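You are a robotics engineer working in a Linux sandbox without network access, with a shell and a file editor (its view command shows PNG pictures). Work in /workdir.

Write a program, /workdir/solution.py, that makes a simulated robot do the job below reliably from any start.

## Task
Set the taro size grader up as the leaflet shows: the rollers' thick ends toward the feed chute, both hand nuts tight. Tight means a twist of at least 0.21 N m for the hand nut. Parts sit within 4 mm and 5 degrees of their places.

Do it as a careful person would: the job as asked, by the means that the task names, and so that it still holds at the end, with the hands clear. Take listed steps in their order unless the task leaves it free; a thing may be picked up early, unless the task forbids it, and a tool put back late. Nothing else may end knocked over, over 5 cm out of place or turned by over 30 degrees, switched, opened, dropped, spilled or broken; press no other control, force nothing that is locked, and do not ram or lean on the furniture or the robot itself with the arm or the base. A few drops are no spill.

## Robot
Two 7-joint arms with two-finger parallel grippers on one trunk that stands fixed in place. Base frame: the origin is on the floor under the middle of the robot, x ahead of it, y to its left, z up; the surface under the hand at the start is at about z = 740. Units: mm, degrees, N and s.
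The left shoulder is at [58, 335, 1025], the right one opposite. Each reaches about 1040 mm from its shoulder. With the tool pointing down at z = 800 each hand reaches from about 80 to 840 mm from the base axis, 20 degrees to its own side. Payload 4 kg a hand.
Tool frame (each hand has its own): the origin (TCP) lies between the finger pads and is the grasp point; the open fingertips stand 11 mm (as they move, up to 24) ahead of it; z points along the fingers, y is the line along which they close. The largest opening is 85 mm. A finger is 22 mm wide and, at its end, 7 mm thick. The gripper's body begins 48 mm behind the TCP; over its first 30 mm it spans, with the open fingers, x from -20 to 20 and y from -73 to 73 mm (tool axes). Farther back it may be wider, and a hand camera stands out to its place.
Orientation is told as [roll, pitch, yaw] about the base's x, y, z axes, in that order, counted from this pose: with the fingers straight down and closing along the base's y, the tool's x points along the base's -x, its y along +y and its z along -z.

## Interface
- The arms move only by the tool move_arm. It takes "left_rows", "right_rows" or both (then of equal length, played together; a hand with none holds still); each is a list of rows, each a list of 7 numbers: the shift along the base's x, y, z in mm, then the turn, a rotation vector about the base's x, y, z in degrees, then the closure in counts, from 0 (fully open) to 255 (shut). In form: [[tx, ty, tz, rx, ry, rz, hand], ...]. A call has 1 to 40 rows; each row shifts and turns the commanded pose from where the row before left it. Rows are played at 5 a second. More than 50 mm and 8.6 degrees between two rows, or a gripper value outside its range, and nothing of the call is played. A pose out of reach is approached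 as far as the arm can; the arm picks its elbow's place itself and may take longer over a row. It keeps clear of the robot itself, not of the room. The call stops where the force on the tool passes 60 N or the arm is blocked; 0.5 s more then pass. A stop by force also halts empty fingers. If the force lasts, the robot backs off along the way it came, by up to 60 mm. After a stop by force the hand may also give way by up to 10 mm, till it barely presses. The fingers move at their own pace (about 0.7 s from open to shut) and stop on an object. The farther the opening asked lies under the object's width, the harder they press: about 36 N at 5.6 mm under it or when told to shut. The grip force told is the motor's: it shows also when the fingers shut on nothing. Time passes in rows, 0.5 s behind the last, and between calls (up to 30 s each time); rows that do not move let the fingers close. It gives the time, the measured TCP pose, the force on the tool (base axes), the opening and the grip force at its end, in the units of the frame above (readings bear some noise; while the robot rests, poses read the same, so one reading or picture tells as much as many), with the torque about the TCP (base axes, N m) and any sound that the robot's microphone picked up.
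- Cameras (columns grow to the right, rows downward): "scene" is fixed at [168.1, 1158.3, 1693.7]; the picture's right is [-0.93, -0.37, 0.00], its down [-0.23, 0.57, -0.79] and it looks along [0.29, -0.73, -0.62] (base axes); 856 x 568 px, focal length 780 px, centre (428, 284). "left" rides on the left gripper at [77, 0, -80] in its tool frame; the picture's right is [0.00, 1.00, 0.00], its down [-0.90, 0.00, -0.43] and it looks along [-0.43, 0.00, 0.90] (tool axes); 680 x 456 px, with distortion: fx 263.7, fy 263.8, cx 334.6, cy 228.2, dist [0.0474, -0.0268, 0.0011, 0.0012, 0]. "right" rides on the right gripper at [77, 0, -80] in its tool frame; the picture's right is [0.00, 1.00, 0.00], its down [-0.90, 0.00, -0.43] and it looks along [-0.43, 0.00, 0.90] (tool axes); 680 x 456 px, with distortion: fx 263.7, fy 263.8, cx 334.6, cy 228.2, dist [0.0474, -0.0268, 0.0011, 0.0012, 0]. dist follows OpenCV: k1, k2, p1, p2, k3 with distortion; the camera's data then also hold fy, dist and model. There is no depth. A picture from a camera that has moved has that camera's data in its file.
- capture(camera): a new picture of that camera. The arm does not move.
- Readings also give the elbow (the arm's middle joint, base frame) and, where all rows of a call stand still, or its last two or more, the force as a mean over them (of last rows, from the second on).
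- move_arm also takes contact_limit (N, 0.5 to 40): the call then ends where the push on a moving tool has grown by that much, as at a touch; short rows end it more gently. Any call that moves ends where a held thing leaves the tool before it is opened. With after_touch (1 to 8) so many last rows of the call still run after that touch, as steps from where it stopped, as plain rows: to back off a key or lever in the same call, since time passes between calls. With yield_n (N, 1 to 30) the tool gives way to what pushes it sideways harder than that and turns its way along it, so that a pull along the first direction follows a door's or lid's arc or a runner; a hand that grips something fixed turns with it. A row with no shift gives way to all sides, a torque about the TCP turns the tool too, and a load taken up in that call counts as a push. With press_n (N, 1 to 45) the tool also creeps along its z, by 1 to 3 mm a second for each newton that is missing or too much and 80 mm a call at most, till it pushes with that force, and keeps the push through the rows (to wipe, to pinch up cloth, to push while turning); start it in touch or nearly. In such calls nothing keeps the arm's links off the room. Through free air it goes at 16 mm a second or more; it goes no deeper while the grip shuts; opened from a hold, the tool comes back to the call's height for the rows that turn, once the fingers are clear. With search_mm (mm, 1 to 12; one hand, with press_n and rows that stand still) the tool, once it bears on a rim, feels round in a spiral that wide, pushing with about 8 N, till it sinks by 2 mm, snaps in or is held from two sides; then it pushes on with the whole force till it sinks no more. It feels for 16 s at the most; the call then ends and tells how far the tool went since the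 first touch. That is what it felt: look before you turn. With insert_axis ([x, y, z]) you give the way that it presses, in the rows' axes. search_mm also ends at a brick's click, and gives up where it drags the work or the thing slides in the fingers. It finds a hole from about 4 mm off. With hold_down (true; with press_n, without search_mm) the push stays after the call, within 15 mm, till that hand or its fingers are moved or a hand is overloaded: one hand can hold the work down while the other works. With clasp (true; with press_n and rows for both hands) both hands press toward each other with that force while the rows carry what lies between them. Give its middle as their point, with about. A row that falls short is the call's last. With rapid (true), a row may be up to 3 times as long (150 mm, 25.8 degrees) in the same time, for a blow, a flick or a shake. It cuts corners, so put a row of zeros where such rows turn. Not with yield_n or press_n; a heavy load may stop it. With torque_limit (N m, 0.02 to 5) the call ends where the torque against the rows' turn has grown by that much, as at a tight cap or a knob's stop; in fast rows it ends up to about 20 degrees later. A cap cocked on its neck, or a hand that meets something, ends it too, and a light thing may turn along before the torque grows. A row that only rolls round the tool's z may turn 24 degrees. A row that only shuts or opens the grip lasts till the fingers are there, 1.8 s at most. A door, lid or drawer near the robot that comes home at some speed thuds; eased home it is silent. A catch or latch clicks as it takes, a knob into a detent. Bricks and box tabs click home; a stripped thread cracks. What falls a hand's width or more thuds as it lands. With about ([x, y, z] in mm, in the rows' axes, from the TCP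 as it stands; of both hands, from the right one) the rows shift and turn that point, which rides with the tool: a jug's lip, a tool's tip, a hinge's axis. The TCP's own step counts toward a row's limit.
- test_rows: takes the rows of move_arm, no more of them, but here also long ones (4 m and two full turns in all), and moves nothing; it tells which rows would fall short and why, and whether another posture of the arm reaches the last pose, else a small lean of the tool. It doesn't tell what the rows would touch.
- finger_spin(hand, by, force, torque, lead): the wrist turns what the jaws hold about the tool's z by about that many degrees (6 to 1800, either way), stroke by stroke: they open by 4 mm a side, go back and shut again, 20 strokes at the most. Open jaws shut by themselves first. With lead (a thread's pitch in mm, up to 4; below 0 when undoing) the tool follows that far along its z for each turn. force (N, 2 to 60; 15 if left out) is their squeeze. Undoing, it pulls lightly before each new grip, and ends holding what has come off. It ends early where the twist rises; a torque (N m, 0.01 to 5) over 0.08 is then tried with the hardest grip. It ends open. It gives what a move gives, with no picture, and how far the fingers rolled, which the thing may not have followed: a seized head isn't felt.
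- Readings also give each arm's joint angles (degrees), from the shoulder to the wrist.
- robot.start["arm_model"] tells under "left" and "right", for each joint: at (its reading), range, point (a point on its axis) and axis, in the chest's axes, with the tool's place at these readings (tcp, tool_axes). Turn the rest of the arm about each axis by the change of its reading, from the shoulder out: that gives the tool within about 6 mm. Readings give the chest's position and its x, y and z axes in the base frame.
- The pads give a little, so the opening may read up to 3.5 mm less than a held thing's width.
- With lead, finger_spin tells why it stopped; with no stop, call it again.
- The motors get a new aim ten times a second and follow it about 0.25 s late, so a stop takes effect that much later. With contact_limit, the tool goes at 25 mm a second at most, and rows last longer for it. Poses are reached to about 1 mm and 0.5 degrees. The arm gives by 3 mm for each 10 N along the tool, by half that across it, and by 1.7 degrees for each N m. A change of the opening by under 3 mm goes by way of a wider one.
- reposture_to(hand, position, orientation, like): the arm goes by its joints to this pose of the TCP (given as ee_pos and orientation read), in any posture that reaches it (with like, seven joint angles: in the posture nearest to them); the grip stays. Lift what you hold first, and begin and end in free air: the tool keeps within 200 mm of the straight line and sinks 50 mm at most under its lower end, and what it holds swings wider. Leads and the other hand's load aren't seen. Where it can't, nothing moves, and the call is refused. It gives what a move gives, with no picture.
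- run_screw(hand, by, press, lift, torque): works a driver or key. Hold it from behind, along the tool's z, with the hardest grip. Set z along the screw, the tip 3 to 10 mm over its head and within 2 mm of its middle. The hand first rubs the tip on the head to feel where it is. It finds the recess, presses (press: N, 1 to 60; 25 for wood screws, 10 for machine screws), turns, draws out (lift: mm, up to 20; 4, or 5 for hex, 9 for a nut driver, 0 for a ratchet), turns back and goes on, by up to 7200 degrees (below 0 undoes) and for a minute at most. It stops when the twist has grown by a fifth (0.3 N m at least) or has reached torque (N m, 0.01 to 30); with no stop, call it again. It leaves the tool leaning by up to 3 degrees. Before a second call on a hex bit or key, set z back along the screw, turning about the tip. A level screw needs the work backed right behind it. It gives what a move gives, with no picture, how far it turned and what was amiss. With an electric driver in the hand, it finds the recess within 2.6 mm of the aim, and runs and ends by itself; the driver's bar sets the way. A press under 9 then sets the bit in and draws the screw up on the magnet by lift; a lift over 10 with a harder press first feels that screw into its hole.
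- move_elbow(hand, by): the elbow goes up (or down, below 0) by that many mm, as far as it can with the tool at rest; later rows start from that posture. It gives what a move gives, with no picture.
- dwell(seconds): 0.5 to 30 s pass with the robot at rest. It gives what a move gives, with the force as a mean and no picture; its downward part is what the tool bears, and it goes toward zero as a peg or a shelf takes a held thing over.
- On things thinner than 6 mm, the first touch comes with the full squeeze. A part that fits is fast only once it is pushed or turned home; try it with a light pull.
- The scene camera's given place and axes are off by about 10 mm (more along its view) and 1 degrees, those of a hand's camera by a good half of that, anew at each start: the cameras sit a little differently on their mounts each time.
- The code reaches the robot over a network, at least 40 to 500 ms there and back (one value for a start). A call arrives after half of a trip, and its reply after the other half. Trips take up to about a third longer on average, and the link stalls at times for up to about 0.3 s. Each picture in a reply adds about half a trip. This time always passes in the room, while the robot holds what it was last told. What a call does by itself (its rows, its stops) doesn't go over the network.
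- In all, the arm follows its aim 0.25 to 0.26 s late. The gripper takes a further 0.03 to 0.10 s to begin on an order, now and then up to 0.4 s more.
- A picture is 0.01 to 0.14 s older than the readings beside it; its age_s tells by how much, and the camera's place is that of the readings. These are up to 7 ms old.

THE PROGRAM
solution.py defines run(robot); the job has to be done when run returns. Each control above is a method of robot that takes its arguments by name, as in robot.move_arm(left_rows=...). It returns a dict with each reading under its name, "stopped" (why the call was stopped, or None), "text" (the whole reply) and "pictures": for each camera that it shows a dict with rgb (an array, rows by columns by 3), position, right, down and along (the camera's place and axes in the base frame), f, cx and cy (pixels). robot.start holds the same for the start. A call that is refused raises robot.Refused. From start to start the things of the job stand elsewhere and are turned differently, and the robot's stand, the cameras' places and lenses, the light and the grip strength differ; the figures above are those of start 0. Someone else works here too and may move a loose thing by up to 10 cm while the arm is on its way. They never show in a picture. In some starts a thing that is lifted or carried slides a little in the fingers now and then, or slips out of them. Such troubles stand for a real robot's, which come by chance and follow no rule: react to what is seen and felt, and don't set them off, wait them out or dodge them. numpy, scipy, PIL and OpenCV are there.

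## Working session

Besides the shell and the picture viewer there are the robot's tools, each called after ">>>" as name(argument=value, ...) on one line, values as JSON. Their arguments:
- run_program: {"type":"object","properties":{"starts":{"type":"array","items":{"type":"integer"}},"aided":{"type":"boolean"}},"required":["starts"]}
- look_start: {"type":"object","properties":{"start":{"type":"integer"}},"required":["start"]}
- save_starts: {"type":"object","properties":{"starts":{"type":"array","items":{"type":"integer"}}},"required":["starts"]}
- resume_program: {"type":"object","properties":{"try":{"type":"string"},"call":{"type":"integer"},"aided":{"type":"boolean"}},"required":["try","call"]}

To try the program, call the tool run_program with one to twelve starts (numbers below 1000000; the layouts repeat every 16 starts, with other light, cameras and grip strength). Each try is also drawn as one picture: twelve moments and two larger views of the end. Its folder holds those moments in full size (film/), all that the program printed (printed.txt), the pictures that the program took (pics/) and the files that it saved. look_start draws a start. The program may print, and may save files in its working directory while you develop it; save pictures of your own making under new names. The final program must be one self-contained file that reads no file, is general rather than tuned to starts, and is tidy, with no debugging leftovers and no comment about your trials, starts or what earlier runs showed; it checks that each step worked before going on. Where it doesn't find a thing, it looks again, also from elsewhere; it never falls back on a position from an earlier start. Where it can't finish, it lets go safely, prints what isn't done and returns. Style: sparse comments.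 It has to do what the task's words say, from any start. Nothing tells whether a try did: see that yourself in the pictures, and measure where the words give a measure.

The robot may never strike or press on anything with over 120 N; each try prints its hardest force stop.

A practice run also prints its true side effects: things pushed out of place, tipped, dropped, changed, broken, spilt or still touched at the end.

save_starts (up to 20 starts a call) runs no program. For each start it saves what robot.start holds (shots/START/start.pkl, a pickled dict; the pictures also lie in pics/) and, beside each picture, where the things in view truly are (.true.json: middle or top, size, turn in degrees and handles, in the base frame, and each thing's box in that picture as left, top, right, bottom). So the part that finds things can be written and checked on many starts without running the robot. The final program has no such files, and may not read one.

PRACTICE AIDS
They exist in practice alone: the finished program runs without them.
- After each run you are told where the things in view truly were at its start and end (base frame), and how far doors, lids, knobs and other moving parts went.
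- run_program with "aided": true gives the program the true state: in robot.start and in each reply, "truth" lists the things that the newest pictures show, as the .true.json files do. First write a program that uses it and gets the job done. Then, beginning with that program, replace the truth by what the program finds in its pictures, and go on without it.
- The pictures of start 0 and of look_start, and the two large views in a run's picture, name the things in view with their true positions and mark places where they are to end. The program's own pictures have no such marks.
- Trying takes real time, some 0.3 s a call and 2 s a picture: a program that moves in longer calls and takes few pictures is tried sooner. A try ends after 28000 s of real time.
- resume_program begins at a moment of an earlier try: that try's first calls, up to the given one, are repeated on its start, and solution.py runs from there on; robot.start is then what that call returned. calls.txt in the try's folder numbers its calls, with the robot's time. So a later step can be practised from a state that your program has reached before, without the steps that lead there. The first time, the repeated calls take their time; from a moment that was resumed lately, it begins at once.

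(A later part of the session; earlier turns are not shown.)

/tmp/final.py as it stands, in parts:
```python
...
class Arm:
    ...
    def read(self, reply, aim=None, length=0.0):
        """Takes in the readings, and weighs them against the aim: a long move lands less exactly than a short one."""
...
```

```bash
cd /workdir && cat src/a_geometry.py src/b_models.py
```

```text
"""Sets up the taro size grader: cups, rollers, keeper bars, hand nuts, feed chute.

Lengths are in mm and angles in degrees. Poses are 4 x 4 matrices in the base frame.
"""
import itertools
from collections import namedtuple
from functools import cached_property, lru_cache

import cv2
import numpy as np
from numpy.linalg import inv, norm
from scipy.ndimage import map_coordinates
from scipy.spatial.transform import Rotation

X, Y, Z = np.eye(3)
HANDS = ("left", "right")
TABLE = 740.0


# ---------------------------------------------------------------- geometry

def twist(v):
    T = np.eye(4)
    T[:3, :3] = Rotation.from_rotvec(v[3:6], degrees=True).as_matrix()
    T[:3, 3] = v[:3]
    return T


def untwist(T):
    return np.r_[T[:3, 3], Rotation.from_matrix(T[:3, :3]).as_rotvec(degrees=True)]


def at(x=0.0, y=0.0, z=0.0, yaw=0.0):
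    return twist(np.array([x, y, z, 0, 0, yaw], float))


def turn(axis, angle):
    return twist(np.r_[0, 0, 0, np.asarray(axis, float) * angle])


def moved(T, shift):
    return at(*shift) @ T


def spun(T, axis, angle, centre=None):
    centre = T[:3, 3] if centre is None else centre
    return at(*centre) @ turn(axis, angle) @ at(*-centre) @ T


def carry(T, points):
    return points @ T[:3, :3].T + T[:3, 3]


def unit(v):
    return v / np.maximum(norm(v, axis=-1, keepdims=True), 1e-9)


def wrap(angle):
    return (angle + 180) % 360 - 180


def heading(v):
    return np.degrees(np.arctan2(v[1], v[0]))


def angle_between(a, b):
    return np.degrees(np.arccos(np.clip(unit(a) @ unit(b), -1, 1)))


def rectangle(x0, x1, y0, y1):
    return np.array([(x0, y0), (x1, y0), (x1, y1), (x0, y1)], float)


def circle(radius, x=0.0, y=0.0, sides=24):
    a = np.linspace(0, 2 * np.pi, sides, endpoint=False)
    return np.c_[np.cos(a), np.sin(a)] * radius * (1 + 3.3 / sides ** 2) + (x, y)


def rounded(half_x, half_y, radius):
    points = []
    for k, (sx, sy) in enumerate([(1, 1), (-1, 1), (-1, -1), (1, -1)]):
        a = np.radians(90 * k + np.array([0, 30, 60, 90]))
        points.append(np.c_[np.cos(a), np.sin(a)] * radius + (sx * (half_x - radius), sy * (half_y - radius)))
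    return np.vstack(points)


def level(outline, z):
    return np.c_[outline, np.full(len(outline), float(z))]


def along_line(a, b, spacing):
    count = min(max(1, round(norm(b - a) / spacing)), 100)
    return a + np.outer((np.arange(count) + 0.5) / count, b - a)


class Prism:
    """A convex solid between two outlines."""

    def __init__(self, outline, z0, z1, pose=np.eye(4), top=None, drawn=True, colour=None):
        low = carry(pose, level(outline, z0))
        high = carry(pose, level(outline if top is None else top, z1))
        self.corners = np.vstack([low, high])
        self.drawn, self.colour = drawn, colour
        sides = unit(np.cross(np.roll(low, -1, 0) - low, high - low))
        self.normals = np.vstack([sides, -pose[:3, 2], pose[:3, 2]])
        self.offsets = (self.normals @ self.corners.T).max(1)
        self.edges = []
        for i in range(len(low)):
            j = (i + 1) % len(low)
            self.edges += [(low[i], low[j], sides[i], self.normals[-2]),
                           (high[i], high[j], sides[i], self.normals[-1]),
                           (low[j], high[j], sides[i], sides[j])]

    def distance(self, points):
        return (points @ self.normals.T - self.offsets).max(-1)

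    def depth(self, eye, rays):
        """How far each ray runs before it meets the solid."""
        rate = rays @ self.normals.T
        crossing = (self.offsets - self.normals @ eye) / np.where(abs(rate) < 1e-9, 1e-9, rate)
        enter, leave = np.where(rate < 0, crossing, 0).max(1), np.where(rate < 0, np.inf, crossing).min(1)
        return np.where(enter < leave, enter, np.inf)

    def hides(self, points, eye):
        start = points @ self.normals.T - self.offsets + 0.15
        end = eye @ self.normals.T - self.offsets + 0.15
        crossing = start / np.where(abs(start - end) < 1e-9, 1e-9, start - end)
        enter = np.where(start > 0, np.where(end < 0, crossing, 2), 0).max(1)
        leave = np.where((start <= 0) & (end > 0), crossing, 1).min(1)
        return enter < leave


def box(x0, x1, y0, y1, z0, z1, **options):
    return Prism(rectangle(x0, x1, y0, y1), z0, z1, **options)


class Model:
    """Solids and painted outlines, with sample points along their edges.

    A hollow thing is given the shell that the fingers can meet.
    """

    def __init__(self, solids, marks=(), spacing=3.0, shell=None):
        self.solids, self.shell, self.colour_name = solids, shell or solids, solids[0].colour
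        self.corners = np.vstack([s.corners for s in solids])
        self.low, self.high = self.corners.min(0), self.corners.max(0)
        self.centre = (self.low + self.high) / 2
        self.radius = norm(self.corners - self.centre, axis=1).max()
        self.frame = np.vstack([along_line(a, b, 5) for s in self.shell for a, b, *_ in s.edges])
        lines = [(*edge, s.colour, False) for s in solids if s.drawn for edge in s.edges]
        for outline, normal, colour in marks:
            for a, b in zip(outline, np.roll(outline, -1, 0)):
                lines.append((a, b, normal, unit(np.cross(b - a, normal)), colour, True))
        rows = [(point, unit(b - a), first, second, colour or "", painted)
                for a, b, first, second, colour, painted in lines for point in along_line(a, b, spacing)]
        if rows:
            points, along, first, second, colour, painted = map(np.array, zip(*rows))
            smooth = (first * second).sum(1) > 0.8
            filled = sum(np.min([s.distance(points + 0.2 * (i * first + j * second)) for s in solids], axis=0) < 0
                         for i in (-1, 1) for j in (-1, 1))
            keep = painted | smooth | (filled % 2 == 1)
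            self.points, self.along, self.first, self.second = (a[keep] for a in (points, along, first, second))
            self.colour, self.painted, self.smooth = colour[keep], painted[keep], smooth[keep]

    def clearance(self, points, enough):
        near = points[((points > self.low - enough) & (points < self.high + enough)).all(1)]
        if not len(near):
            return enough
        return min(enough, *(s.distance(near).min() for s in self.shell))

    def hides(self, points, eye):
        near = norm(np.cross(unit(points - eye), self.centre - eye), axis=1) < self.radius
        if near.any():
            near[near] = np.any([solid.hides(points[near], eye) for solid in self.solids], axis=0)
        return near


def hidden(blockers, points, eye):
    """Which points the eye does not see for the blockers, given as (model, pose)."""
    covered = np.zeros(len(points), bool)
    for model, pose in blockers:
        covered[~covered] = model.hides(carry(inv(pose), points[~covered]), carry(inv(pose), eye))
    return covered


def gap(model, pose, others, enough=25.0):
    """The least distance from a model to others, given as (model, pose); at most enough."""
    for other, other_pose in others:
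        relative = inv(other_pose) @ pose
        corners = carry(relative, model.corners)
        if (corners.min(0) < other.high + enough).all() and (corners.max(0) > other.low - enough).all():
            enough = other.clearance(carry(relative, model.frame), max(enough, 0))
            enough = min(enough, model.clearance(carry(inv(relative), other.frame), max(enough, 0)))
            if enough < 0:
                break
    return enough


# ---------------------------------------------------------------- the grader, its parts and the hand

GRADES = ("red", "orange", "yellow", "green")
BAY_PITCH, BAY_FLOOR, LABEL_ROW = 85.0, 5.0, -75.5
PLATE_MIDDLE, PLATE_TOP = 179.0, 125.3
SLOT, SLOT_DEPTH, STUD, STUD_LENGTH = 35.0, 12.0, 70.0, 21.0
TRAY_MIDDLE, TRAY_FLOOR = 248.3, 137.0
SIDEWAYS = turn(Z, 90) @ turn(X, 90)


def bay(grade):
    return (GRADES.index(grade) - 1.5) * BAY_PITCH


def tray_walls(half_x, half_y, wall, z0, z1, **options):
    return [box(-half_x, wall - half_x, -half_y, half_y, z0, z1, **options),
            box(half_x - wall, half_x, -half_y, half_y, z0, z1, **options),
            box(-half_x, half_x, half_y - wall, half_y, z0, z1, **options),
            box(-half_x, half_x, -half_y, wall - half_y, z0, z1, **options)]


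def grader_model():
    """Origin on the table amid the bays; x away from the labels, y toward the chute."""
    floor, top, notch = BAY_FLOOR, PLATE_TOP, PLATE_TOP - SLOT_DEPTH
    solids = [box(-85, 85, -188, 295.3, 0, floor)]
    for side in (-1, 1):
        plate = at(y=side * PLATE_MIDDLE)
        solids += [box(-85, 85, -9, 9, floor, notch, pose=plate),
                   box(-85, -40.8, -9, 9, notch, top, pose=plate),
                   box(-29.2, 29.2, -9, 9, notch, top, pose=plate),
                   box(40.8, 85, -9, 9, notch, top, pose=plate),
                   Prism(circle(3.8, -STUD, sides=12), top, top + STUD_LENGTH, plate),
                   Prism(circle(3.8, STUD, sides=12), top, top + 11, plate),
                   box(-1.4, 1.4, -170, 170, floor, floor + 6.5, pose=at(x=side * 63.3), drawn=False)]
    solids += [box(-62, 62, y - 1.5, y + 1.5, floor, floor + 4.5, drawn=False) for y in (-BAY_PITCH, 0, BAY_PITCH)]
    tray = at(0, TRAY_MIDDLE, TRAY_FLOOR)
    solids += [box(-47.5, 47.5, -48.4, 48.4, -6, 0, pose=tray), *tray_walls(47.5, 48.4, 2.75, 0, 6.6, pose=tray)]
    solids += [box(-45, 45, y, y + 13, floor, TRAY_FLOOR - 6, drawn=False) for y in (205, 259)]
    labels = [(level(rectangle(-8.5, 8.5, -35, 35) + (LABEL_ROW, bay(g)), floor + 0.3), Z, g) for g in GRADES]
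    return Model(solids, labels, spacing=4)


def cup_model(colour):
    body = Prism(rounded(58, 38.4, 5), 0, 56, top=rounded(58.5, 38.5, 5.7), colour=colour)
    shell = [box(-58.5, 58.5, -38.5, 38.5, 0, 3), *tray_walls(58.5, 38.5, 2.5, 0, 56)]
    return Model([body], [(level(rounded(56.2, 36.2, 4), 56), Z, None)], shell=shell)


def roller_model():
    """Origin amid the axis; y toward the thick end."""
    lying = turn(X, -90)
    steps = [Prism(circle(8 + 4 * k), 83.7 * (k - 2), 83.7 * (k - 1), lying, colour="blue") for k in range(4)]
    shell = [Prism(circle(8 + 4 * k, sides=8), 83.7 * (k - 2), 83.7 * (k - 1), lying) for k in range(4)]
    shaft = Prism(circle(5, sides=12), -189.5, 189.5, lying)
    return Model(steps + [shaft], shell=shell + [shaft])


def bar_model():
    holes = [(level(circle(4.9, x, sides=16)[::side], 5 + 5 * side), side * Z, None)
             for x in (-STUD, STUD) for side in (1, -1)]
    return Model([box(-85, 85, -9, 9, 0, 10, colour="black")], holes, spacing=2)


def nut_model():
    solids = [Prism(circle(15.2), 5, 19, colour="red"), Prism(circle(9, sides=12), 0, 5, drawn=False)]
    holes = [(level(circle(4.5, sides=16), 19), Z, None), (level(circle(4.5, sides=16)[::-1], 0), -Z, None)]
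    return Model(solids, holes, spacing=2)


def chute_model():
    """Open toward -y."""
    slope = np.array([(-43.2, 0), (40.2, 0), (40.2, 23.7), (-43.2, 9)])
    return Model(tray_walls(42.3, 43.2, 3, 0, 52, colour="grey")[:3]
                 + [Prism(slope, -39.3, 39.3, SIDEWAYS, colour="grey")])


COLLAR = np.vstack([level(circle(6.8, sides=12), -0.3), level(circle(9.3, sides=12), 2)])
COLLAR_NORMALS = np.vstack([np.tile(-Z, (12, 1)), unit(level(circle(1, sides=12), 0))])
END_FOR_END = at(z=24) @ turn(X, 180)
CARD = at(z=3) @ turn(Y, 28)
GRADER = grader_model()
LABELS = [Model([box(-10, 10, -37, 37, 0, 0.5, pose=at(LABEL_ROW, bay(g), BAY_FLOOR), colour=g)]) for g in GRADES]
LEAFLET = Model([box(0, 3, -210, 210, 0, 294, pose=CARD), box(0, 192, -210, 210, 0, 2),
                 box(100, 104, -170, 170, 0, 185, drawn=False)], spacing=6)
ROLLER_REST = Model([box(-55, 55, y - 5, y + 5, 0, 33, drawn=False) for y in (-177, 177)]
                    + [box(-12, 12, -177, 177, 0, 9, drawn=False)])
WALL = Model([box(0, 500, -2000, 2000, 0, 1500, drawn=False)])


def fingertip(opening):
    return np.sqrt(57.0 ** 2 - (opening / 2 - 5) ** 2) - 33.0


def fingers(opening):
    """The fingers and their linkage, in the tool's frame."""
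    tip, pad = fingertip(opening), opening / 2
    solids = [box(-20, 20, -24, 24, -104, -49, drawn=False)]
    for side in (1, -1):
        pose = turn(Z, 90 - 90 * side)
        links = np.array([(pad, tip - 39), (0.2 * pad + 4, -90), (70, -75 - 0.6 * pad), (68 + 0.1 * pad, -66),
                          (pad + 33, tip - 49), (pad + 28, tip - 44), (pad + 13, tip - 39)], np.float32)
        solids += [box(-11, 11, pad, pad + 7, tip - 39, tip, pose=pose, drawn=False),
                   box(-8, 8, pad + 7, pad + 13, tip - 39, tip - 7, pose=pose, drawn=False),
                   Prism(cv2.convexHull(links)[:, 0], -16, 16, pose @ SIDEWAYS, drawn=False)]
    return solids


@lru_cache(None)
def hand_model(opening):
    return Model(fingers(opening) + [Prism(circle(39, sides=8), -260, -103, drawn=False),
                                     box(-55, -30, -18, 18, -123, -84, drawn=False),
                                     box(36, 100, -18, 18, -128, -78, drawn=False),
                                     box(35, 77, -47, 47, -170, -140, drawn=False)])
```

```bash
cd /workdir && cat src/c_vision.py src/f_parts.py
```

```text
# ---------------------------------------------------------------- pictures

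CAMERA_MOUNT = at(76.9, 0, -80) @ turn(Y, -25.47) @ turn(Z, 90)
MOUNT_SPREAD = np.array([5, 5, 8, 0.6, 0.6, 0.6, 0.001])
CANVAS = (760, 500)
HUES = {"red": (-2, 17), "orange": (24, 11), "yellow": (49, 15), "green": (125, 50), "blue": (222, 28)}


def ramp(value, low, high):
    return np.clip((value - low) / (high - low), 0, 1)


def camera_pose(picture):
    T = np.eye(4)
    axes = np.array([picture["right"], picture["down"], picture["along"]]).T
    T[:3, :3] = Rotation.from_matrix(axes).as_matrix()
    T[:3, 3] = picture["position"]
    return T


class View:
    """An undistorted, white-balanced picture from a hand camera."""

    def __init__(self, picture, mount, opening):
        self.mount, self.opening = mount, opening
        self.nominal = camera_pose(picture)
        self.tool = self.nominal @ inv(CAMERA_MOUNT)
        self.focal = picture["f"]
        self.middle = np.array(CANVAS) / 2
        lens = np.array([[picture["f"], 0, picture["cx"] - 0.5],
                         [0, picture.get("fy", picture["f"]), picture["cy"] - 0.5], [0, 0, 1]])
        ideal = np.array([[self.focal, 0, self.middle[0]], [0, self.focal, self.middle[1]], [0, 0, 1]])
        u, v = cv2.initUndistortRectifyMap(lens, np.array(picture.get("dist", [0.0] * 5)), None, ideal,
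                                           CANVAS, cv2.CV_32FC1)
        height, width = picture["rgb"].shape[:2]
        self.inside = (u > 2) & (u < width - 3) & (v > 2) & (v < height - 3)
        self.pixels = cv2.remap(picture["rgb"], u, v, cv2.INTER_CUBIC, borderMode=cv2.BORDER_REPLICATE)
        some = self.pixels[self.inside][::11].astype(float)
        plain = some[(some.max(1) > 60) & (some.max(1) < 250) & (np.ptp(some, axis=1) < 0.4 * some.max(1))]
        plain = plain[plain.sum(1) >= np.median(plain.sum(1))] if len(plain) > 50 else np.full((1, 3), 150.0)
        self.gains = np.diag(1 / np.median(plain, axis=0))
        self.layers, self.cleared_for = {}, None

    @property
    def rgb(self):
        return cv2.transform(self.pixels.astype(np.float32), self.gains)

    def pose(self, mount=None):
        return self.nominal @ twist(self.mount if mount is None else mount)

    def project(self, points, mount=None):
        mount = self.mount if mount is None else mount
        c = carry(inv(self.pose(mount)), points)
        uv = self.focal * (1 + mount[6]) * c[..., :2] / np.maximum(c[..., 2:], 1.0) + self.middle
        return np.where(c[..., 2:] > 1, uv, -1e4)

    def on_plane(self, uv, z):
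        T = self.pose()
        ray = T[:3, :3] @ np.r_[(uv - self.middle) / (self.focal * (1 + self.mount[6])), 1]
        return T[:3, 3] + ray * (z - T[2, 3]) / min(ray[2], -1e-3)

    def flatten(self, image, plane, size):
        """The image as it lies on a plane; the plane's x and y axes are one pixel long."""
        focal = self.focal * (1 + self.mount[6])
        lens = np.array([[focal, 0, self.middle[0]], [0, focal, self.middle[1]], [0, 0, 1]])
        homography = lens @ (inv(self.pose()) @ plane)[:3, [0, 1, 3]]
        a, b, c = homography[2]
        ahead = a * np.arange(size[0]) + b * np.arange(size[1])[:, None] + c > 0
        flags = cv2.INTER_LINEAR | cv2.WARP_INVERSE_MAP
        return (cv2.warpPerspective(np.asarray(image, np.float32), homography, size, flags=flags).T * ahead.T).T

    def unhidden(self, blockers):
        """Where neither the hand nor one of the blockers is in the picture."""
        mask = sum((self.silhouette(model.solids, pose) for model, pose in blockers), np.zeros_like(self.clear()))
        return (cv2.dilate(mask, np.ones((3, 3))) == 0) * self.clear()

    def rays(self, pixels):
        return unit(np.c_[pixels - self.middle, np.full(len(pixels), self.focal)]) @ self.pose()[:3, :3].T

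    def relief(self, things, colour):
        """For each pixel, the height at which it meets one of the things; out of sight if that has this colour."""
        grid = np.mgrid[1:CANVAS[1]:4, 1:CANVAS[0]:4]
        eye, rays = self.pose()[:3, 3], self.rays(grid[::-1].reshape(2, -1).T + 0.5)
        heights = np.full(len(rays), TABLE)
        for model, pose in things:
            near = np.flatnonzero(norm(np.cross(rays, carry(pose, model.centre) - eye), axis=1) < model.radius)
            depth = np.min([s.depth(carry(inv(pose), eye), rays[near] @ pose[:3, :3]) for s in model.shell], axis=0)
            near, depth = near[depth < np.inf], depth[depth < np.inf]
            heights[near] = np.maximum(heights[near], eye[2] + depth * rays[near, 2] * (model.colour_name != colour))
        return cv2.resize(heights.reshape(grid.shape[1:]), CANVAS, interpolation=cv2.INTER_NEAREST)

    def silhouette(self, solids, pose):
        mask = np.zeros(CANVAS[::-1], np.uint8)
        camera = self.pose()
        for solid in solids:
            corners = carry(pose, solid.corners)
            depth = (corners - camera[:3, 3]) @ camera[:3, 2] - 10
            front, back = depth > 0, depth <= 0
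            if front.any():
                share = (depth[front, None] / (depth[front, None] - depth[None, back]))[..., None]
                cut = corners[front, None] * (1 - share) + corners[None, back] * share
                uv = self.project(np.vstack([corners[front], cut.reshape(-1, 3)]))
                cv2.fillConvexPoly(mask, cv2.convexHull(np.round(uv * 8).astype(np.int32)), 1, shift=3)
        return mask

    def clear(self):
        """Where the picture shows the scene and not the hand itself."""
        if self.cleared_for is None or abs(self.cleared_for - self.mount).max() > 0.3:
            hand = self.silhouette(fingers(self.opening), self.tool)
            margin = 7 if self.mount.any() else 41
            self.layers["clear"] = (self.inside & (cv2.dilate(hand, np.ones((margin, margin))) == 0)).astype(np.uint8)
            self.cleared_for = self.mount.copy()
        return self.layers["clear"]

    def likeness(self, colour):
        """How much each pixel looks like a colour, from 0 to 1."""
        if colour not in self.layers:
            soft = cv2.GaussianBlur(self.rgb, (0, 0), 0.7)
            hue, saturation, value = cv2.split(cv2.cvtColor(soft, cv2.COLOR_RGB2HSV))
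            if colour in HUES:
                centre, width = HUES[colour]
                layer = (ramp(abs(wrap(hue - centre)), width + 3, width - 3) * ramp(saturation, 0.22, 0.42)
                         * ramp(value, 0.04, 0.08))
            else:
                light = (value if colour == "black" else soft.min(2)) * self.inside
                small = cv2.resize(light, None, fx=0.25, fy=0.25, interpolation=cv2.INTER_AREA)
                ground = cv2.morphologyEx(small, cv2.MORPH_CLOSE, np.ones((17, 17)))
                ground = cv2.resize(cv2.blur(ground, (5, 5)), CANVAS) + 0.02
                if colour == "black":
                    layer = ramp(value / ground, 0.8, 0.45) * ramp(saturation, 0.45, 0.3)
                elif colour == "ink":
                    layer = ramp(soft.min(2) / ground, 0.9, 0.4)
                else:
                    tint = cv2.GaussianBlur(np.log((abs(soft[..., 2]) + 0.02) / (abs(soft[..., 0]) + 0.02)), (0, 0), 1)
                    layer = np.maximum(ramp(tint, 0.025, 0.06), ramp(value, 0.55, 0.4)) * ramp(saturation, 0.3, 0.2)
            self.layers[colour] = np.round(layer * 255).astype(np.uint8)
        return self.layers[colour] * np.float32(1 / 255)


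def sample(image, uv):
    uv = uv.astype(np.float32)
    grid = uv if uv.ndim == 3 else uv[:, None]
    values = cv2.remap(image, grid[..., 0], grid[..., 1], cv2.INTER_LINEAR)
    return values if uv.ndim == 3 else values[:, 0]


def visible_edges(view, model, pose, blockers=()):
    """The model's edge samples in sight: index, pixel, outward normal, and whether they bound a colour."""
    eye = view.pose()[:3, 3]
    local_eye = carry(inv(pose), eye)
    sight = unit(local_eye - model.points)
    first, second = (sight * model.first).sum(1), (sight * model.second).sum(1)
    rim = first * second < 0
    uv = view.project(carry(pose, model.points))
    wanted = np.where(model.painted, first > 0.25, rim | (~model.smooth & (first > 0)))
    index = np.flatnonzero(wanted & (sample(view.clear(), uv) > 0))
    index = index[~model.hides(model.points[index] + 0.5 * sight[index], local_eye)]
    index = index[~hidden(blockers, carry(pose, model.points[index] + 2 * sight[index]), eye)]
    if not len(index):
        return index, np.zeros((0, 2)), np.zeros((0, 2)), np.zeros(0, bool)
    points, uv, painted = model.points[index], uv[index], model.painted[index]
    tangent = view.project(carry(pose, points + 0.1 * model.along[index])) - uv
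    outward = model.second[index] + model.first[index] * ~painted[:, None]
    outward = view.project(carry(pose, points + 0.1 * outward)) - uv
    normal = unit(tangent[:, ::-1] * (1, -1))
    normal *= np.where((normal * outward).sum(1) < 0, -1, 1)[:, None]
    bounds = model.colour[index] != ""
    if (bounds & ~painted).any():
        body = view.silhouette([s for s in model.solids if s.colour], pose)
        bounds &= painted | (rim[index] & (sample(body, uv + 2.5 * normal) == 0))
    return index, uv, normal, bounds


def find_edges(view, colours, uv, normal, bounds, reach):
    """The offset along each normal to the likeliest edge in the picture, and that edge's strength."""
    steps = np.arange(-reach - 3, reach + 3.1, 0.5)
    line = uv[:, None] + normal[:, None] * steps[:, None]
    side, rgb = normal[:, None, ::-1] * (1, -1), view.rgb
    profile = sum(sample(rgb, line + k * side) for k in (-1, 0, 1)) / 3
    slope = norm(cv2.Sobel(cv2.GaussianBlur(profile, (5, 1), 1.0), -1, 1, 0, ksize=1), axis=2)
    score = np.minimum(slope, 0.15) + 0.1 * slope
    for colour in set(colours[bounds]):
        rows = bounds & (colours == colour)
        like = sample(view.likeness(colour), line[rows])
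        step = np.roll(like, 5, 1) - np.roll(like, -5, 1)
        score[rows] *= np.clip(2 * step, 0.25 if reach < 4 else 0, 1)
    peak = (slope >= np.roll(slope, 1, 1)) & (slope > np.roll(slope, -1, 1)) & (abs(steps) <= reach)
    score *= peak & (sample(view.clear(), line) > 0)
    best = (score / (1 + (steps / reach) ** 2)).argmax(1).clip(1, len(steps) - 2)
    rows = np.arange(len(uv))
    before, top, after = (slope[rows, best + k] for k in (-1, 0, 1))
    offset = steps[best] + 0.25 * (after - before) / np.maximum(2 * top - before - after, 1e-6)
    return offset, np.where(score[rows, best] > 0.008, top, 0)


Fit = namedtuple("Fit", "pose match weakest count closeness")
NEAR = 230.0
ON_TABLE = np.array([30, 30, 1e-3, 1e-4, 1e-4, 20])
FREE = np.array([15, 15, 15, 10, 10, 10.0])


def fit(model, pose, views, spread=ON_TABLE, reaches=(16, 10, 6, 4, 2.5, 2), blockers=(), axes=None,
        calibrate=False, tolerance=1.0, judged=None):
    """Moves a model onto the edges in the views, within a prior spread along the given axes.

    With calibrate, the views' camera mounts are corrected too.
    """
    axes = at(*carry(pose, model.centre)) if axes is None else axes
    mounts = list({id(v.mount): v.mount for v in views}.values()) if calibrate else []
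    prior = np.concatenate([spread] + [MOUNT_SPREAD] * len(mounts))
    state = np.concatenate([np.zeros(6)] + mounts)
    slot = {id(m): slice(6 + 7 * k, 13 + 7 * k) for k, m in enumerate(mounts)}
    held_in_axes = inv(axes) @ pose

    def misses(values, view, points, normal, target):
        mount = values[slot[id(view.mount)]] if calibrate else None
        uv = view.project(carry(axes @ twist(values) @ held_in_axes, points), mount)
        return ((uv - target) * normal).sum(1)

    for reach in reaches:
        current, pairs, shares = axes @ twist(state) @ held_in_axes, [], []
        for view in views:
            index, uv, normal, bounds = visible_edges(view, model, current, blockers)
            if reach > 5 and bounds.sum() > 10:
                index, uv, normal, bounds = index[bounds], uv[bounds], normal[bounds], bounds[bounds]
            if len(index):
                distance = np.median(norm(carry(current, model.points[index]) - view.pose()[:3, 3], axis=1))
                zoom = np.clip(NEAR / distance, 1, 2)
                pixels = round(2 * reach * zoom) / 2
                offset, strength = find_edges(view, model.colour[index], uv, normal, bounds, pixels)
                weight = ramp(strength, 0.015, 0.15) * np.where(bounds, 1, 0.4)
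                shares.append(np.full(len(index), min(1, 60 / len(index))))
                pairs.append((weight, (view, model.points[index], normal / zoom, uv + normal * offset[:, None])))
        if not pairs:
            return Fit(pose, 0.0, 0.0, 0, 0.0)
        weight = np.concatenate([w for w, _ in pairs])

        def errors(values):
            return np.concatenate([misses(values, *pair) for _, pair in pairs])

        error = errors(state)
        slope = np.array([errors(state + d) - error for d in np.diag(prior * 1e-3)]).T / (prior * 1e-3)
        step = np.zeros(len(state))
        for scale in reach * np.array([0.6, 0.4, 0.3, 0.2, 0.2]):
            trust = weight * np.concatenate(shares) / (1 + ((error + slope @ step) / scale) ** 2) / (0.3 * reach) ** 2
            information = slope.T @ (slope * trust[:, None]) + np.diag(prior ** -2.0)
            step = -np.linalg.solve(information, slope.T @ (trust * error) + state / prior ** 2)
        state = state + step
        for mount in mounts:
            mount[:] = state[slot[id(mount)]]
    error = np.where(weight > 0.02, abs(errors(state)), np.inf)
    matched = error < tolerance
    given = np.diag(9 / (prior if judged is None else judged) ** 2)
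    support = [rows.T @ rows + given for rows in (slope[matched], slope)]
    weakest = np.linalg.eigvals(np.linalg.solve(support[1], support[0])).real.min()
    return Fit(axes @ twist(state) @ held_in_axes, matched.mean(), weakest, len(error), np.exp(-error ** 2).mean())


# ---------------------------------------------------------------- how the parts are held and where they belong

# tool: the tool's pose in the part's frame while it holds it; taking: the same before the fingers shut.
Grasp = namedtuple("Grasp", "tool taking width opening cost")
# rescues: grasps that only serve to move it out of an awkward place; alike: turns that leave it looking the same;
# rests: the ways it usually lies; stands: the ways it may be put on the bench, the upright one first;
# mistaken: poses easily taken for the right one; marks: points that tell where it is;
# entry: its height over its seat when it could first touch; play: how exactly it has to be aimed.
Kind = namedtuple("Kind", "name model grasps rescues alike rests stands mistaken marks entry play")
TILTS, FEW_TILTS = np.arange(-45, 46, 7.5), np.arange(-30, 31, 15)
SAME = np.eye(4)
QUARTERS = [turn(Z, a) for a in (0, 90, 180, 270)]


def grasps_at(point, closing, width, inset, cost=0.0, tilts=TILTS, gaps=(10, 5), lowest=-np.inf):
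    """Grasps with the point this far behind the fingertips, which close along the given heading."""
    found = []
    for flip, tilt, spare in itertools.product((0, 180), tilts, gaps):
        tool = pointing(point, closing - 90 + flip) @ turn(Y, tilt) @ at(z=inset - fingertip(width))
        tips = carry(tool, np.array([(x, 0, fingertip(width)) for x in (-10, 10)]))
        tool = moved(tool, (0, 0, max(lowest - tips[:, 2].min(), 0)))
        found.append(Grasp(tool, tool, width, round(width + 2 * spare), cost + (tilt / 60) ** 2))
    return found


def transformed(T, grasps):
    return [grasp._replace(tool=T @ grasp.tool, taking=T @ grasp.taking) for grasp in grasps]


def skewed(grasp, angle):
    """The grasp with the hand leant sideways; a light part turns to the pads as they shut."""
    tool = moved(grasp.tool, Z * (np.sin(np.radians(abs(angle))) * (grasp.opening / 2 + 7) - 1))
    tips = at(z=fingertip(grasp.width))
    return grasp._replace(tool=tool, taking=tool @ tips @ turn(X, angle) @ inv(tips), cost=grasp.cost + abs(angle))


def grounded(model, T):
    return moved(T, -Z * carry(T, model.corners)[:, 2].min())


def on_sides(model, sides):
    """The ways in which a box lies with one of these sides up; each is given as a turn from +y."""
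    return [grounded(model, turn(X, 90) @ inv(side)) for side in sides]


def depth_grasps(model, sides):
    """Grasps from the bottom to the rim of an open box that lies with one of these sides up."""
    found = []
    for lying, x in itertools.product(on_sides(model, sides), (0, -25, 25)):
        corners = carry(lying, model.corners)
        point = (x, -model.centre[2], corners[:, 2].max() - 8)
        found += transformed(inv(lying), grasps_at(point, 90, model.high[2], 8, 2 + abs(x) / 50, TILTS[::3], (7,)))
    return found


def cup_kind(colour):
    grasps = [g for along in (0, -14, 14)
              for g in grasps_at((-57.3, along, 44), 0, 2.5, 12, abs(along) / 30)
              + grasps_at((57.3, along, 44), 0, 2.5, 12, 0.5 + abs(along) / 30)
              + grasps_at((2 * along, -37.3, 44), 90, 2.5, 12, abs(along) / 30)
              + grasps_at((2 * along, 37.3, 44), 90, 2.5, 12, abs(along) / 30)]
    model, around = cup_model(colour), np.arange(-157.5, 181, 22.5)
    rescues = [g for x in (-35, 0, 35) for g in grasps_at((x, 0, 28), 90, 77, 3, 3, around, (4,))]
    rescues = [g._replace(cost=3 + abs(g.tool[0, 3]) / 50) for g in rescues if g.tool[0, 2] * g.tool[0, 3] < 1]
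    rescues += depth_grasps(model, QUARTERS[:2])
    stands = [SAME, *on_sides(model, QUARTERS[:2]), grounded(model, turn(X, 180))]
    return Kind(f"{colour} cup", model, grasps, rescues, QUARTERS[::2], [SAME], stands, QUARTERS[:2],
                level(rectangle(-58, 58, -38, 38), 56), 7, 0.9)


def roller_kind():
    upright, lying = grasps_at((0, 48, 0), 0, 32, 12, tilts=(0,)), at(z=16) @ turn(X, 2.74)
    grasps = [g for angle in TILTS for g in transformed(turn(Y, angle), upright)]
    rescues = [g for y in (48, 28, 66) for g in grasps_at((0, y, 0), 0, 32, 12, 3 + abs(y - 48) / 4, FEW_TILTS, (5,))]
    return Kind("roller", roller_model(), grasps, rescues, [turn(Y, a) for a in np.arange(0, 360, 7.5)],
                [at(z=30.5), lying], [lying], [SAME, at(y=-20), at(y=20)], np.outer((-180, 180), Y), 12, 0.6)


def bar_kind():
    model, places = bar_model(), ((-STUD, 0), (0, 1), (STUD, 3))
    grasps = [g for x, cost in places for g in grasps_at((x, 0, 0), 90, 18, 0, cost, TILTS[2:-2], (8, 5), 2)]
    edgeways = at(0, 9, 5) @ turn(X, 90)
    rescues = [rescue for x in (0, -35, -STUD) for rescue in
               [skewed(g, a) for g in grasps_at((x, 0, 0), 90, 18, 0, 0, FEW_TILTS, (5,), 2) for a in (-14, -7, 7, 14)]
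               + grasps_at((x, 0, 0), 90, 18, 0, 3, (-60, -45, -20, 0, 20, 45, 60), (5,), 2)
               + transformed(edgeways, grasps_at((x, 0, 10), 90, 10, 0, 3, FEW_TILTS, (6,), 10.5))]
    alike = [spin @ flip for spin in QUARTERS[::2] for flip in (SAME, at(z=10) @ turn(X, 180))]
    return Kind("keeper bar", model, grasps, rescues, alike, [SAME], [SAME, grounded(model, turn(X, -50))],
                [SAME, at(x=-18), at(x=18)], np.outer((-STUD, STUD), X) + 5 * Z, STUD_LENGTH, 0.5)


def nut_kind():
    model = nut_model()
    grasps = [g for a in range(0, 180, 30) for g in grasps_at((0, 0, 13), a, 31, 8, 0, TILTS[::2], (8, 5), 5)
              + grasps_at((0, 0, 13), a, 31, 4, 2, TILTS[::2], (6,), 9)]
    on_side, inverted = grounded(model, turn(Y, 90)), grounded(model, END_FOR_END)
    rescues = (grasps_at((0, 0, 12), 90, 31, 5, 3, (-90, 90), (5,))
               + grasps_at((0, 0, 7), 90, 31, 3.5, 0, (-135, 135), (5,))
               + transformed(inv(inverted), grasps_at((0, 0, 8), 90, 31, 4, 3, FEW_TILTS, (5,), 3))
               + transformed(inv(on_side), grasps_at((9.5, 0, 15), 0, 19, 4, 6, FEW_TILTS, (5,))))
    return Kind("hand nut", model, grasps, rescues, [turn(Z, a) for a in range(0, 360, 15)], [SAME, inverted],
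                [SAME, on_side, inverted], [SAME], np.outer((5, 19), Z), STUD_LENGTH - 10, 0.4)


def chute_kind():
    grasps = grasps_at((0, 41.7, 42), 90, 3, 10, 0.3, lowest=28)
    grasps += [g for side in (-1, 1) for y in (5, -15) for g in grasps_at((side * 40.8, y, 41), 0, 3, 11, lowest=24)]
    model = chute_model()
    rescues = [g for side in (-1, 1) for g in grasps_at((side * 40.8, -36, 36), 0, 3, 8, 3, (-90, 90))]
    rescues = [g for g in rescues if g.tool[1, 2] > 0] + depth_grasps(model, [QUARTERS[k] for k in (0, 1, 3)])
    return Kind("feed chute", model, grasps, rescues, [SAME], [SAME], [SAME, *on_sides(model, QUARTERS)], QUARTERS,
                level(rectangle(-42, 42, -43, 43), 52), 7, 0.8)


CUPS, ROLLER, BAR, NUT, CHUTE = [cup_kind(g) for g in GRADES], roller_kind(), bar_kind(), nut_kind(), chute_kind()

# The leaflet's steps: the kind of part, and its place in the grader's frame.
STEPS = [
    [(kind, at(0, bay(grade), BAY_FLOOR + 1)) for kind, grade in zip(CUPS, GRADES)],
    [(ROLLER, at(x, 0, PLATE_TOP - SLOT_DEPTH + 5)) for x in (SLOT, -SLOT)],
    [(BAR, at(0, y, PLATE_TOP)) for y in (PLATE_MIDDLE, -PLATE_MIDDLE)],
    [(NUT, at(-STUD, y, PLATE_TOP + 10)) for y in (PLATE_MIDDLE, -PLATE_MIDDLE)],
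    [(CHUTE, at(0, TRAY_MIDDLE, TRAY_FLOOR))],
]


class Part:
    def __init__(self, kind, goal):
        self.kind, self.model, self.goal = kind, kind.model, goal
        self.pose, self.last_pose, self.score = None, goal, 0
        self.fitted, self.sought, self.failed = False, False, []
        self.finger_room = 2.0

    def centre(self):
        return carry(self.last_pose if self.pose is None else self.pose, self.model.centre)

    def shift_to(self, pose):
        return norm(carry(self.pose, self.kind.marks) - carry(pose, self.kind.marks), axis=1).max()

    def lose(self):
        self.pose, self.last_pose, self.fitted = None, self.pose, False

    def lies_flat(self):
        """Whether it is known to rest level, at a known height."""
        return any(abs((self.pose @ alike)[2] - rest[2] - (0, 0, 0, TABLE)).max() < 1e-3
                   for rest in self.kind.rests for alike in self.kind.alike)

    def reluctance(self, arm, grasp):
        """An extra cost for grasps like those that have failed; infinite after two failures at this very place."""
        places = [place for hand, tool, place in self.failed
                  if hand == arm.hand and norm(untwist(inv(tool) @ grasp.tool)) < 25]
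        return 4 * len(places) if sum(norm(place - self.centre()) < 8 for place in places) < 2 else np.inf
```

```bash
cd /workdir && python3 - <<'E'
exec(open('/workdir/dev/ed.py').read())
import inspect
print(open('/workdir/dev/ed.py').read())
print(open('/workdir/dev/lib.py').read())
print(open('/workdir/dev/final.py').read())
E
cat dev/build.sh; cat src/y_run.py; cat dev/run1.py
```

```text
def sub(p, a, b, count=1):
    p='/workdir/src/'+p; s=open(p).read()
    assert a in s, (p, a)
    open(p,'w').write(s.replace(a,b,count))
def cut(p, a, b, new):
    p='/workdir/src/'+p; s=open(p).read(); i=s.index(a); j=s.index(b,i) if b else len(s)
    open(p,'w').write(s[:i]+new+s[j:])

import pickle, glob, os
_src=''.join(open(f).read() for f in sorted(glob.glob('/workdir/src/[a-y]_*.py')))
open('/tmp/_sol.py','w').write(_src)
exec(compile(_src,'/tmp/_sol.py','exec'))
def overlay(view,items,scale=2,blockers=(),crop=None):
    im=cv2.resize(np.clip(view.rgb*170,0,255).astype(np.uint8),None,fx=scale,fy=scale,interpolation=cv2.INTER_CUBIC)
    cl=cv2.resize(view.clear(),None,fx=scale,fy=scale); cs,_=cv2.findContours(cl,cv2.RETR_LIST,cv2.CHAIN_APPROX_NONE); cv2.drawContours(im,cs,-1,(0,90,255),1)
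    U=[]
    for m,T in items:
        idx,uv,n,b=visible_edges(view,m,T,blockers)
        if not len(idx): continue
        off,st=find_edges(view,m.colour[idx],uv,n,b,2); U.append(uv)
        for p,o,s,bb in zip(uv,off,st,b):
            q=((p+.5)*scale-.5)*16
            cv2.circle(im,(int(q[0]),int(q[1])),14,((0,255,0) if bb else (0,255,255)) if abs(o)<1 and s>.02 else (255,0,255),-1,cv2.LINE_AA,4)
    if crop and U:
        U=np.vstack(U)*scale; c=(U.min(0)+U.max(0))/2
        im=cv2.getRectSubPix(im,crop,(float(int(c[0]))+.5,float(int(c[1]))+.5))
    elif crop: im=cv2.resize(im,crop)
    return im
def sheet(ims,cols,path='/tmp/a.png'):
    ims=list(ims)
    while len(ims)%cols: ims.append(np.zeros_like(ims[0]))
    cv2.imwrite(path,np.vstack([np.hstack(ims[i:i+cols]) for i in range(0,len(ims),cols)])[...,::-1])
def load005():
    S=pickle.load(open('/workdir/runs/005_start0/shots.pkl','rb'))
    names=sorted(glob.glob('/workdir/runs/005_start0/pics/*_left.png'))[1:]+sorted(glob.glob('/workdir/runs/005_start0/pics/*_right.png'))[1:]
    M={h:np.zeros(7) for h in HANDS}
    return {int(n.split('/')[-1][:3]):View(s['pic'],M[s['hand']],s['w']) for n,s in zip(names,S)},M
def fit_dims(build,d,free,poses,views,blockers=(),iters=4,sig=2.0,spread=ON_TABLE,calibrate=False,reaches=(3,2,2)):
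    """poses: list of pose, views: list of list"""
    d=dict(d)
    for it in range(iters):
        m=build(d); A=[];R=[];W=[]
        for k,(T,vs) in enumerate(zip(poses,views)):
            r=fit(m,T,vs,spread,reaches,blockers,calibrate=calibrate); poses[k]=r.pose
        ms=[]
        for key in free:
            m2=build({**d,key:d[key]+0.01})
            from scipy.spatial import cKDTree
            f=lambda q:np.c_[q.points,q.along,q.first,q.second]
            dist,j=cKDTree(f(m2)).query(f(m)); dp=(m2.points[j]-m.points)/0.01; dp[dist>0.03]=0
            ms.append(dp)
        for T,vs in zip(poses,views):
            for v in vs:
                idx,uv,n,b=visible_edges(v,m,T,blockers)
                if not len(idx): continue
                off,st=find_edges(v,m.colour[idx],uv,n,b,2.5)
                A.append(np.array([((v.project(carry(T,m.points[idx]+0.01*dp[idx]))-uv)*n).sum(1)/0.01 for dp in ms]).T); R.append(off); W.append(ramp(st,.015,.15))
        A=np.vstack(A);R=np.concatenate(R);W=np.concatenate(W); x=np.zeros(len(free))
        for sc in (1.5,1,.6,.6):
            w=W/(1+((R-A@x)/sc)**2); H=A.T@(A*w[:,None])+np.eye(len(free))/sig**2; x=np.linalg.solve(H,A.T@(w*R))
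        for key,dx in zip(free,x): d[key]=round(float(d[key]+dx),2)
        print(it,'match',round(r.match,3),'rms',np.sqrt((w*(R-A@x)**2).sum()/w.sum()).round(3),'maxstep',abs(x).max().round(2))
    print(d); return d

import json
from PIL import Image
def load_log(run):
    out=[]
    with open(run+'/log.pkl','rb') as f:
        while True:
            try: out.append(pickle.load(f))
            except (EOFError,pickle.UnpicklingError): break
    files=[p for p in sorted(glob.glob(run+'/pics/*.png'),key=lambda p:int(p.split('/')[-1].split('_')[0])) if not p.split('/')[-1].startswith('000_')]
    k=0
    for name,kw,r in out:
        for c,p in r.get('pictures',{}).items():
            if name=='start': p['file']=f'{run}/pics/000_{c}.png'
            else: p['file']=files[k] if k<len(files) else None; k+=1
    return out
def with_rgb(p): return {**p,'rgb':np.array(Image.open(p['file']).convert('RGB'))}
def load_views(run,M=None):
    M=M or {h:np.zeros(7) for h in HANDS}; V={}; last=None
    for n,(name,kw,r) in enumerate(load_log(run)):
        if name!='capture': last=r
        elif kw['camera']!='scene':
            h=kw['camera']; v=View(with_rgb(r['pictures'][h]),M[h],last[h+'_grip_width']); v.hand=h; v.last=last; v.truth=r.get('truth'); V[n]=v
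    return V,M
np.set_printoptions(precision=2,suppress=True,linewidth=180)
def survey(run):
    V,M=load_views(run); vs=list(V.values())
    T=find_grader([vs[2],vs[1]])
    r=fit(GRADER,T,vs[1:7]+vs[9:15],reaches=(10,6,4,2.5,2),calibrate=True)
    return V,M,r
def trace(*a): print(*a)
class FakeRobot:
    def __init__(s,run):
        s.log=load_log(run); s.n=0; s.start=s._get(0); s.last=s.start; s.Refused=RuntimeError
    def _get(s,n):
        r=dict(s.log[n][2]); r['pictures']={c:with_rgb(p) for c,p in r['pictures'].items()}; return r
    def __getattr__(s,name):
        def call(**kw):
            s.n+=1
            if s.n>=len(s.log): raise EOFError('end of log')
            assert s.log[s.n][0]==name,(s.n,name,s.log[s.n][0])
            r=s._get(s.n)
            if name!='capture': s.last=r
            return r
        return call
import re
def run_state(run):
    """grader pose and mounts from a run's trace"""
    line=[l for l in open(run+'/trace.txt') if '] grader ' in l][0]
    g=[np.array(list(map(float,re.split('[ ,]+',x.strip())))) for x in re.findall(r'\[([-0-9., e]+)\]',line)]
    return twist(g[0]),dict(zip(HANDS,g[1:3]))
KINDS={'green grade cup':CUPS[3],'yellow grade cup':CUPS[2],'orange grade cup':CUPS[1],'red grade cup':CUPS[0],'stepped roller':ROLLER,'keeper bar':BAR,'hand nut':NUT,'feed chute':CHUTE}
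def true_parts(truth):
    out=[]
    for t in truth:
        if t['name'] in KINDS:
            k=KINDS[t['name']]; T=at(*t['centre'],t['yaw']+90)@at(*-k.model.centre); out.append((k,T,t['tilt']))
    return out

import glob,re,sys
s=''.join(open(f).read() for f in sorted(glob.glob('/workdir/src/[a-y]_*.py')))
s=re.sub(r'(?m)^ *(if best is not fast: )?trace\(.*\n','',s)
s=s.replace("            self.robot.capture(camera='scene')\n",'').replace('[FIRST_STEP:]','')
assert 'trace' not in s and 'fmt(' not in s and 'robot.last' not in s
open(sys.argv[1] if len(sys.argv)>1 else '/workdir/solution.py','w').write(s)
compile(s,'s','exec'); print(len(s.split('\n')),'lines')

#!/bin/bash
# usage: build.sh [extra files...]  -> solution.py
cd /workdir; cat src/[a-y]_*.py "$@" > solution.py; python3 -m py_compile solution.py && wc -l solution.py


def run(robot):
    undone = Job(robot).work()
    print("Not done: " + ", ".join(undone) if undone else "The grader is set up.")
def run(robot):
    try:
        print(Job(Recorder(robot)).work())
    except Exception:
        trace(traceback.format_exc()); print(traceback.format_exc()[-300:])
```

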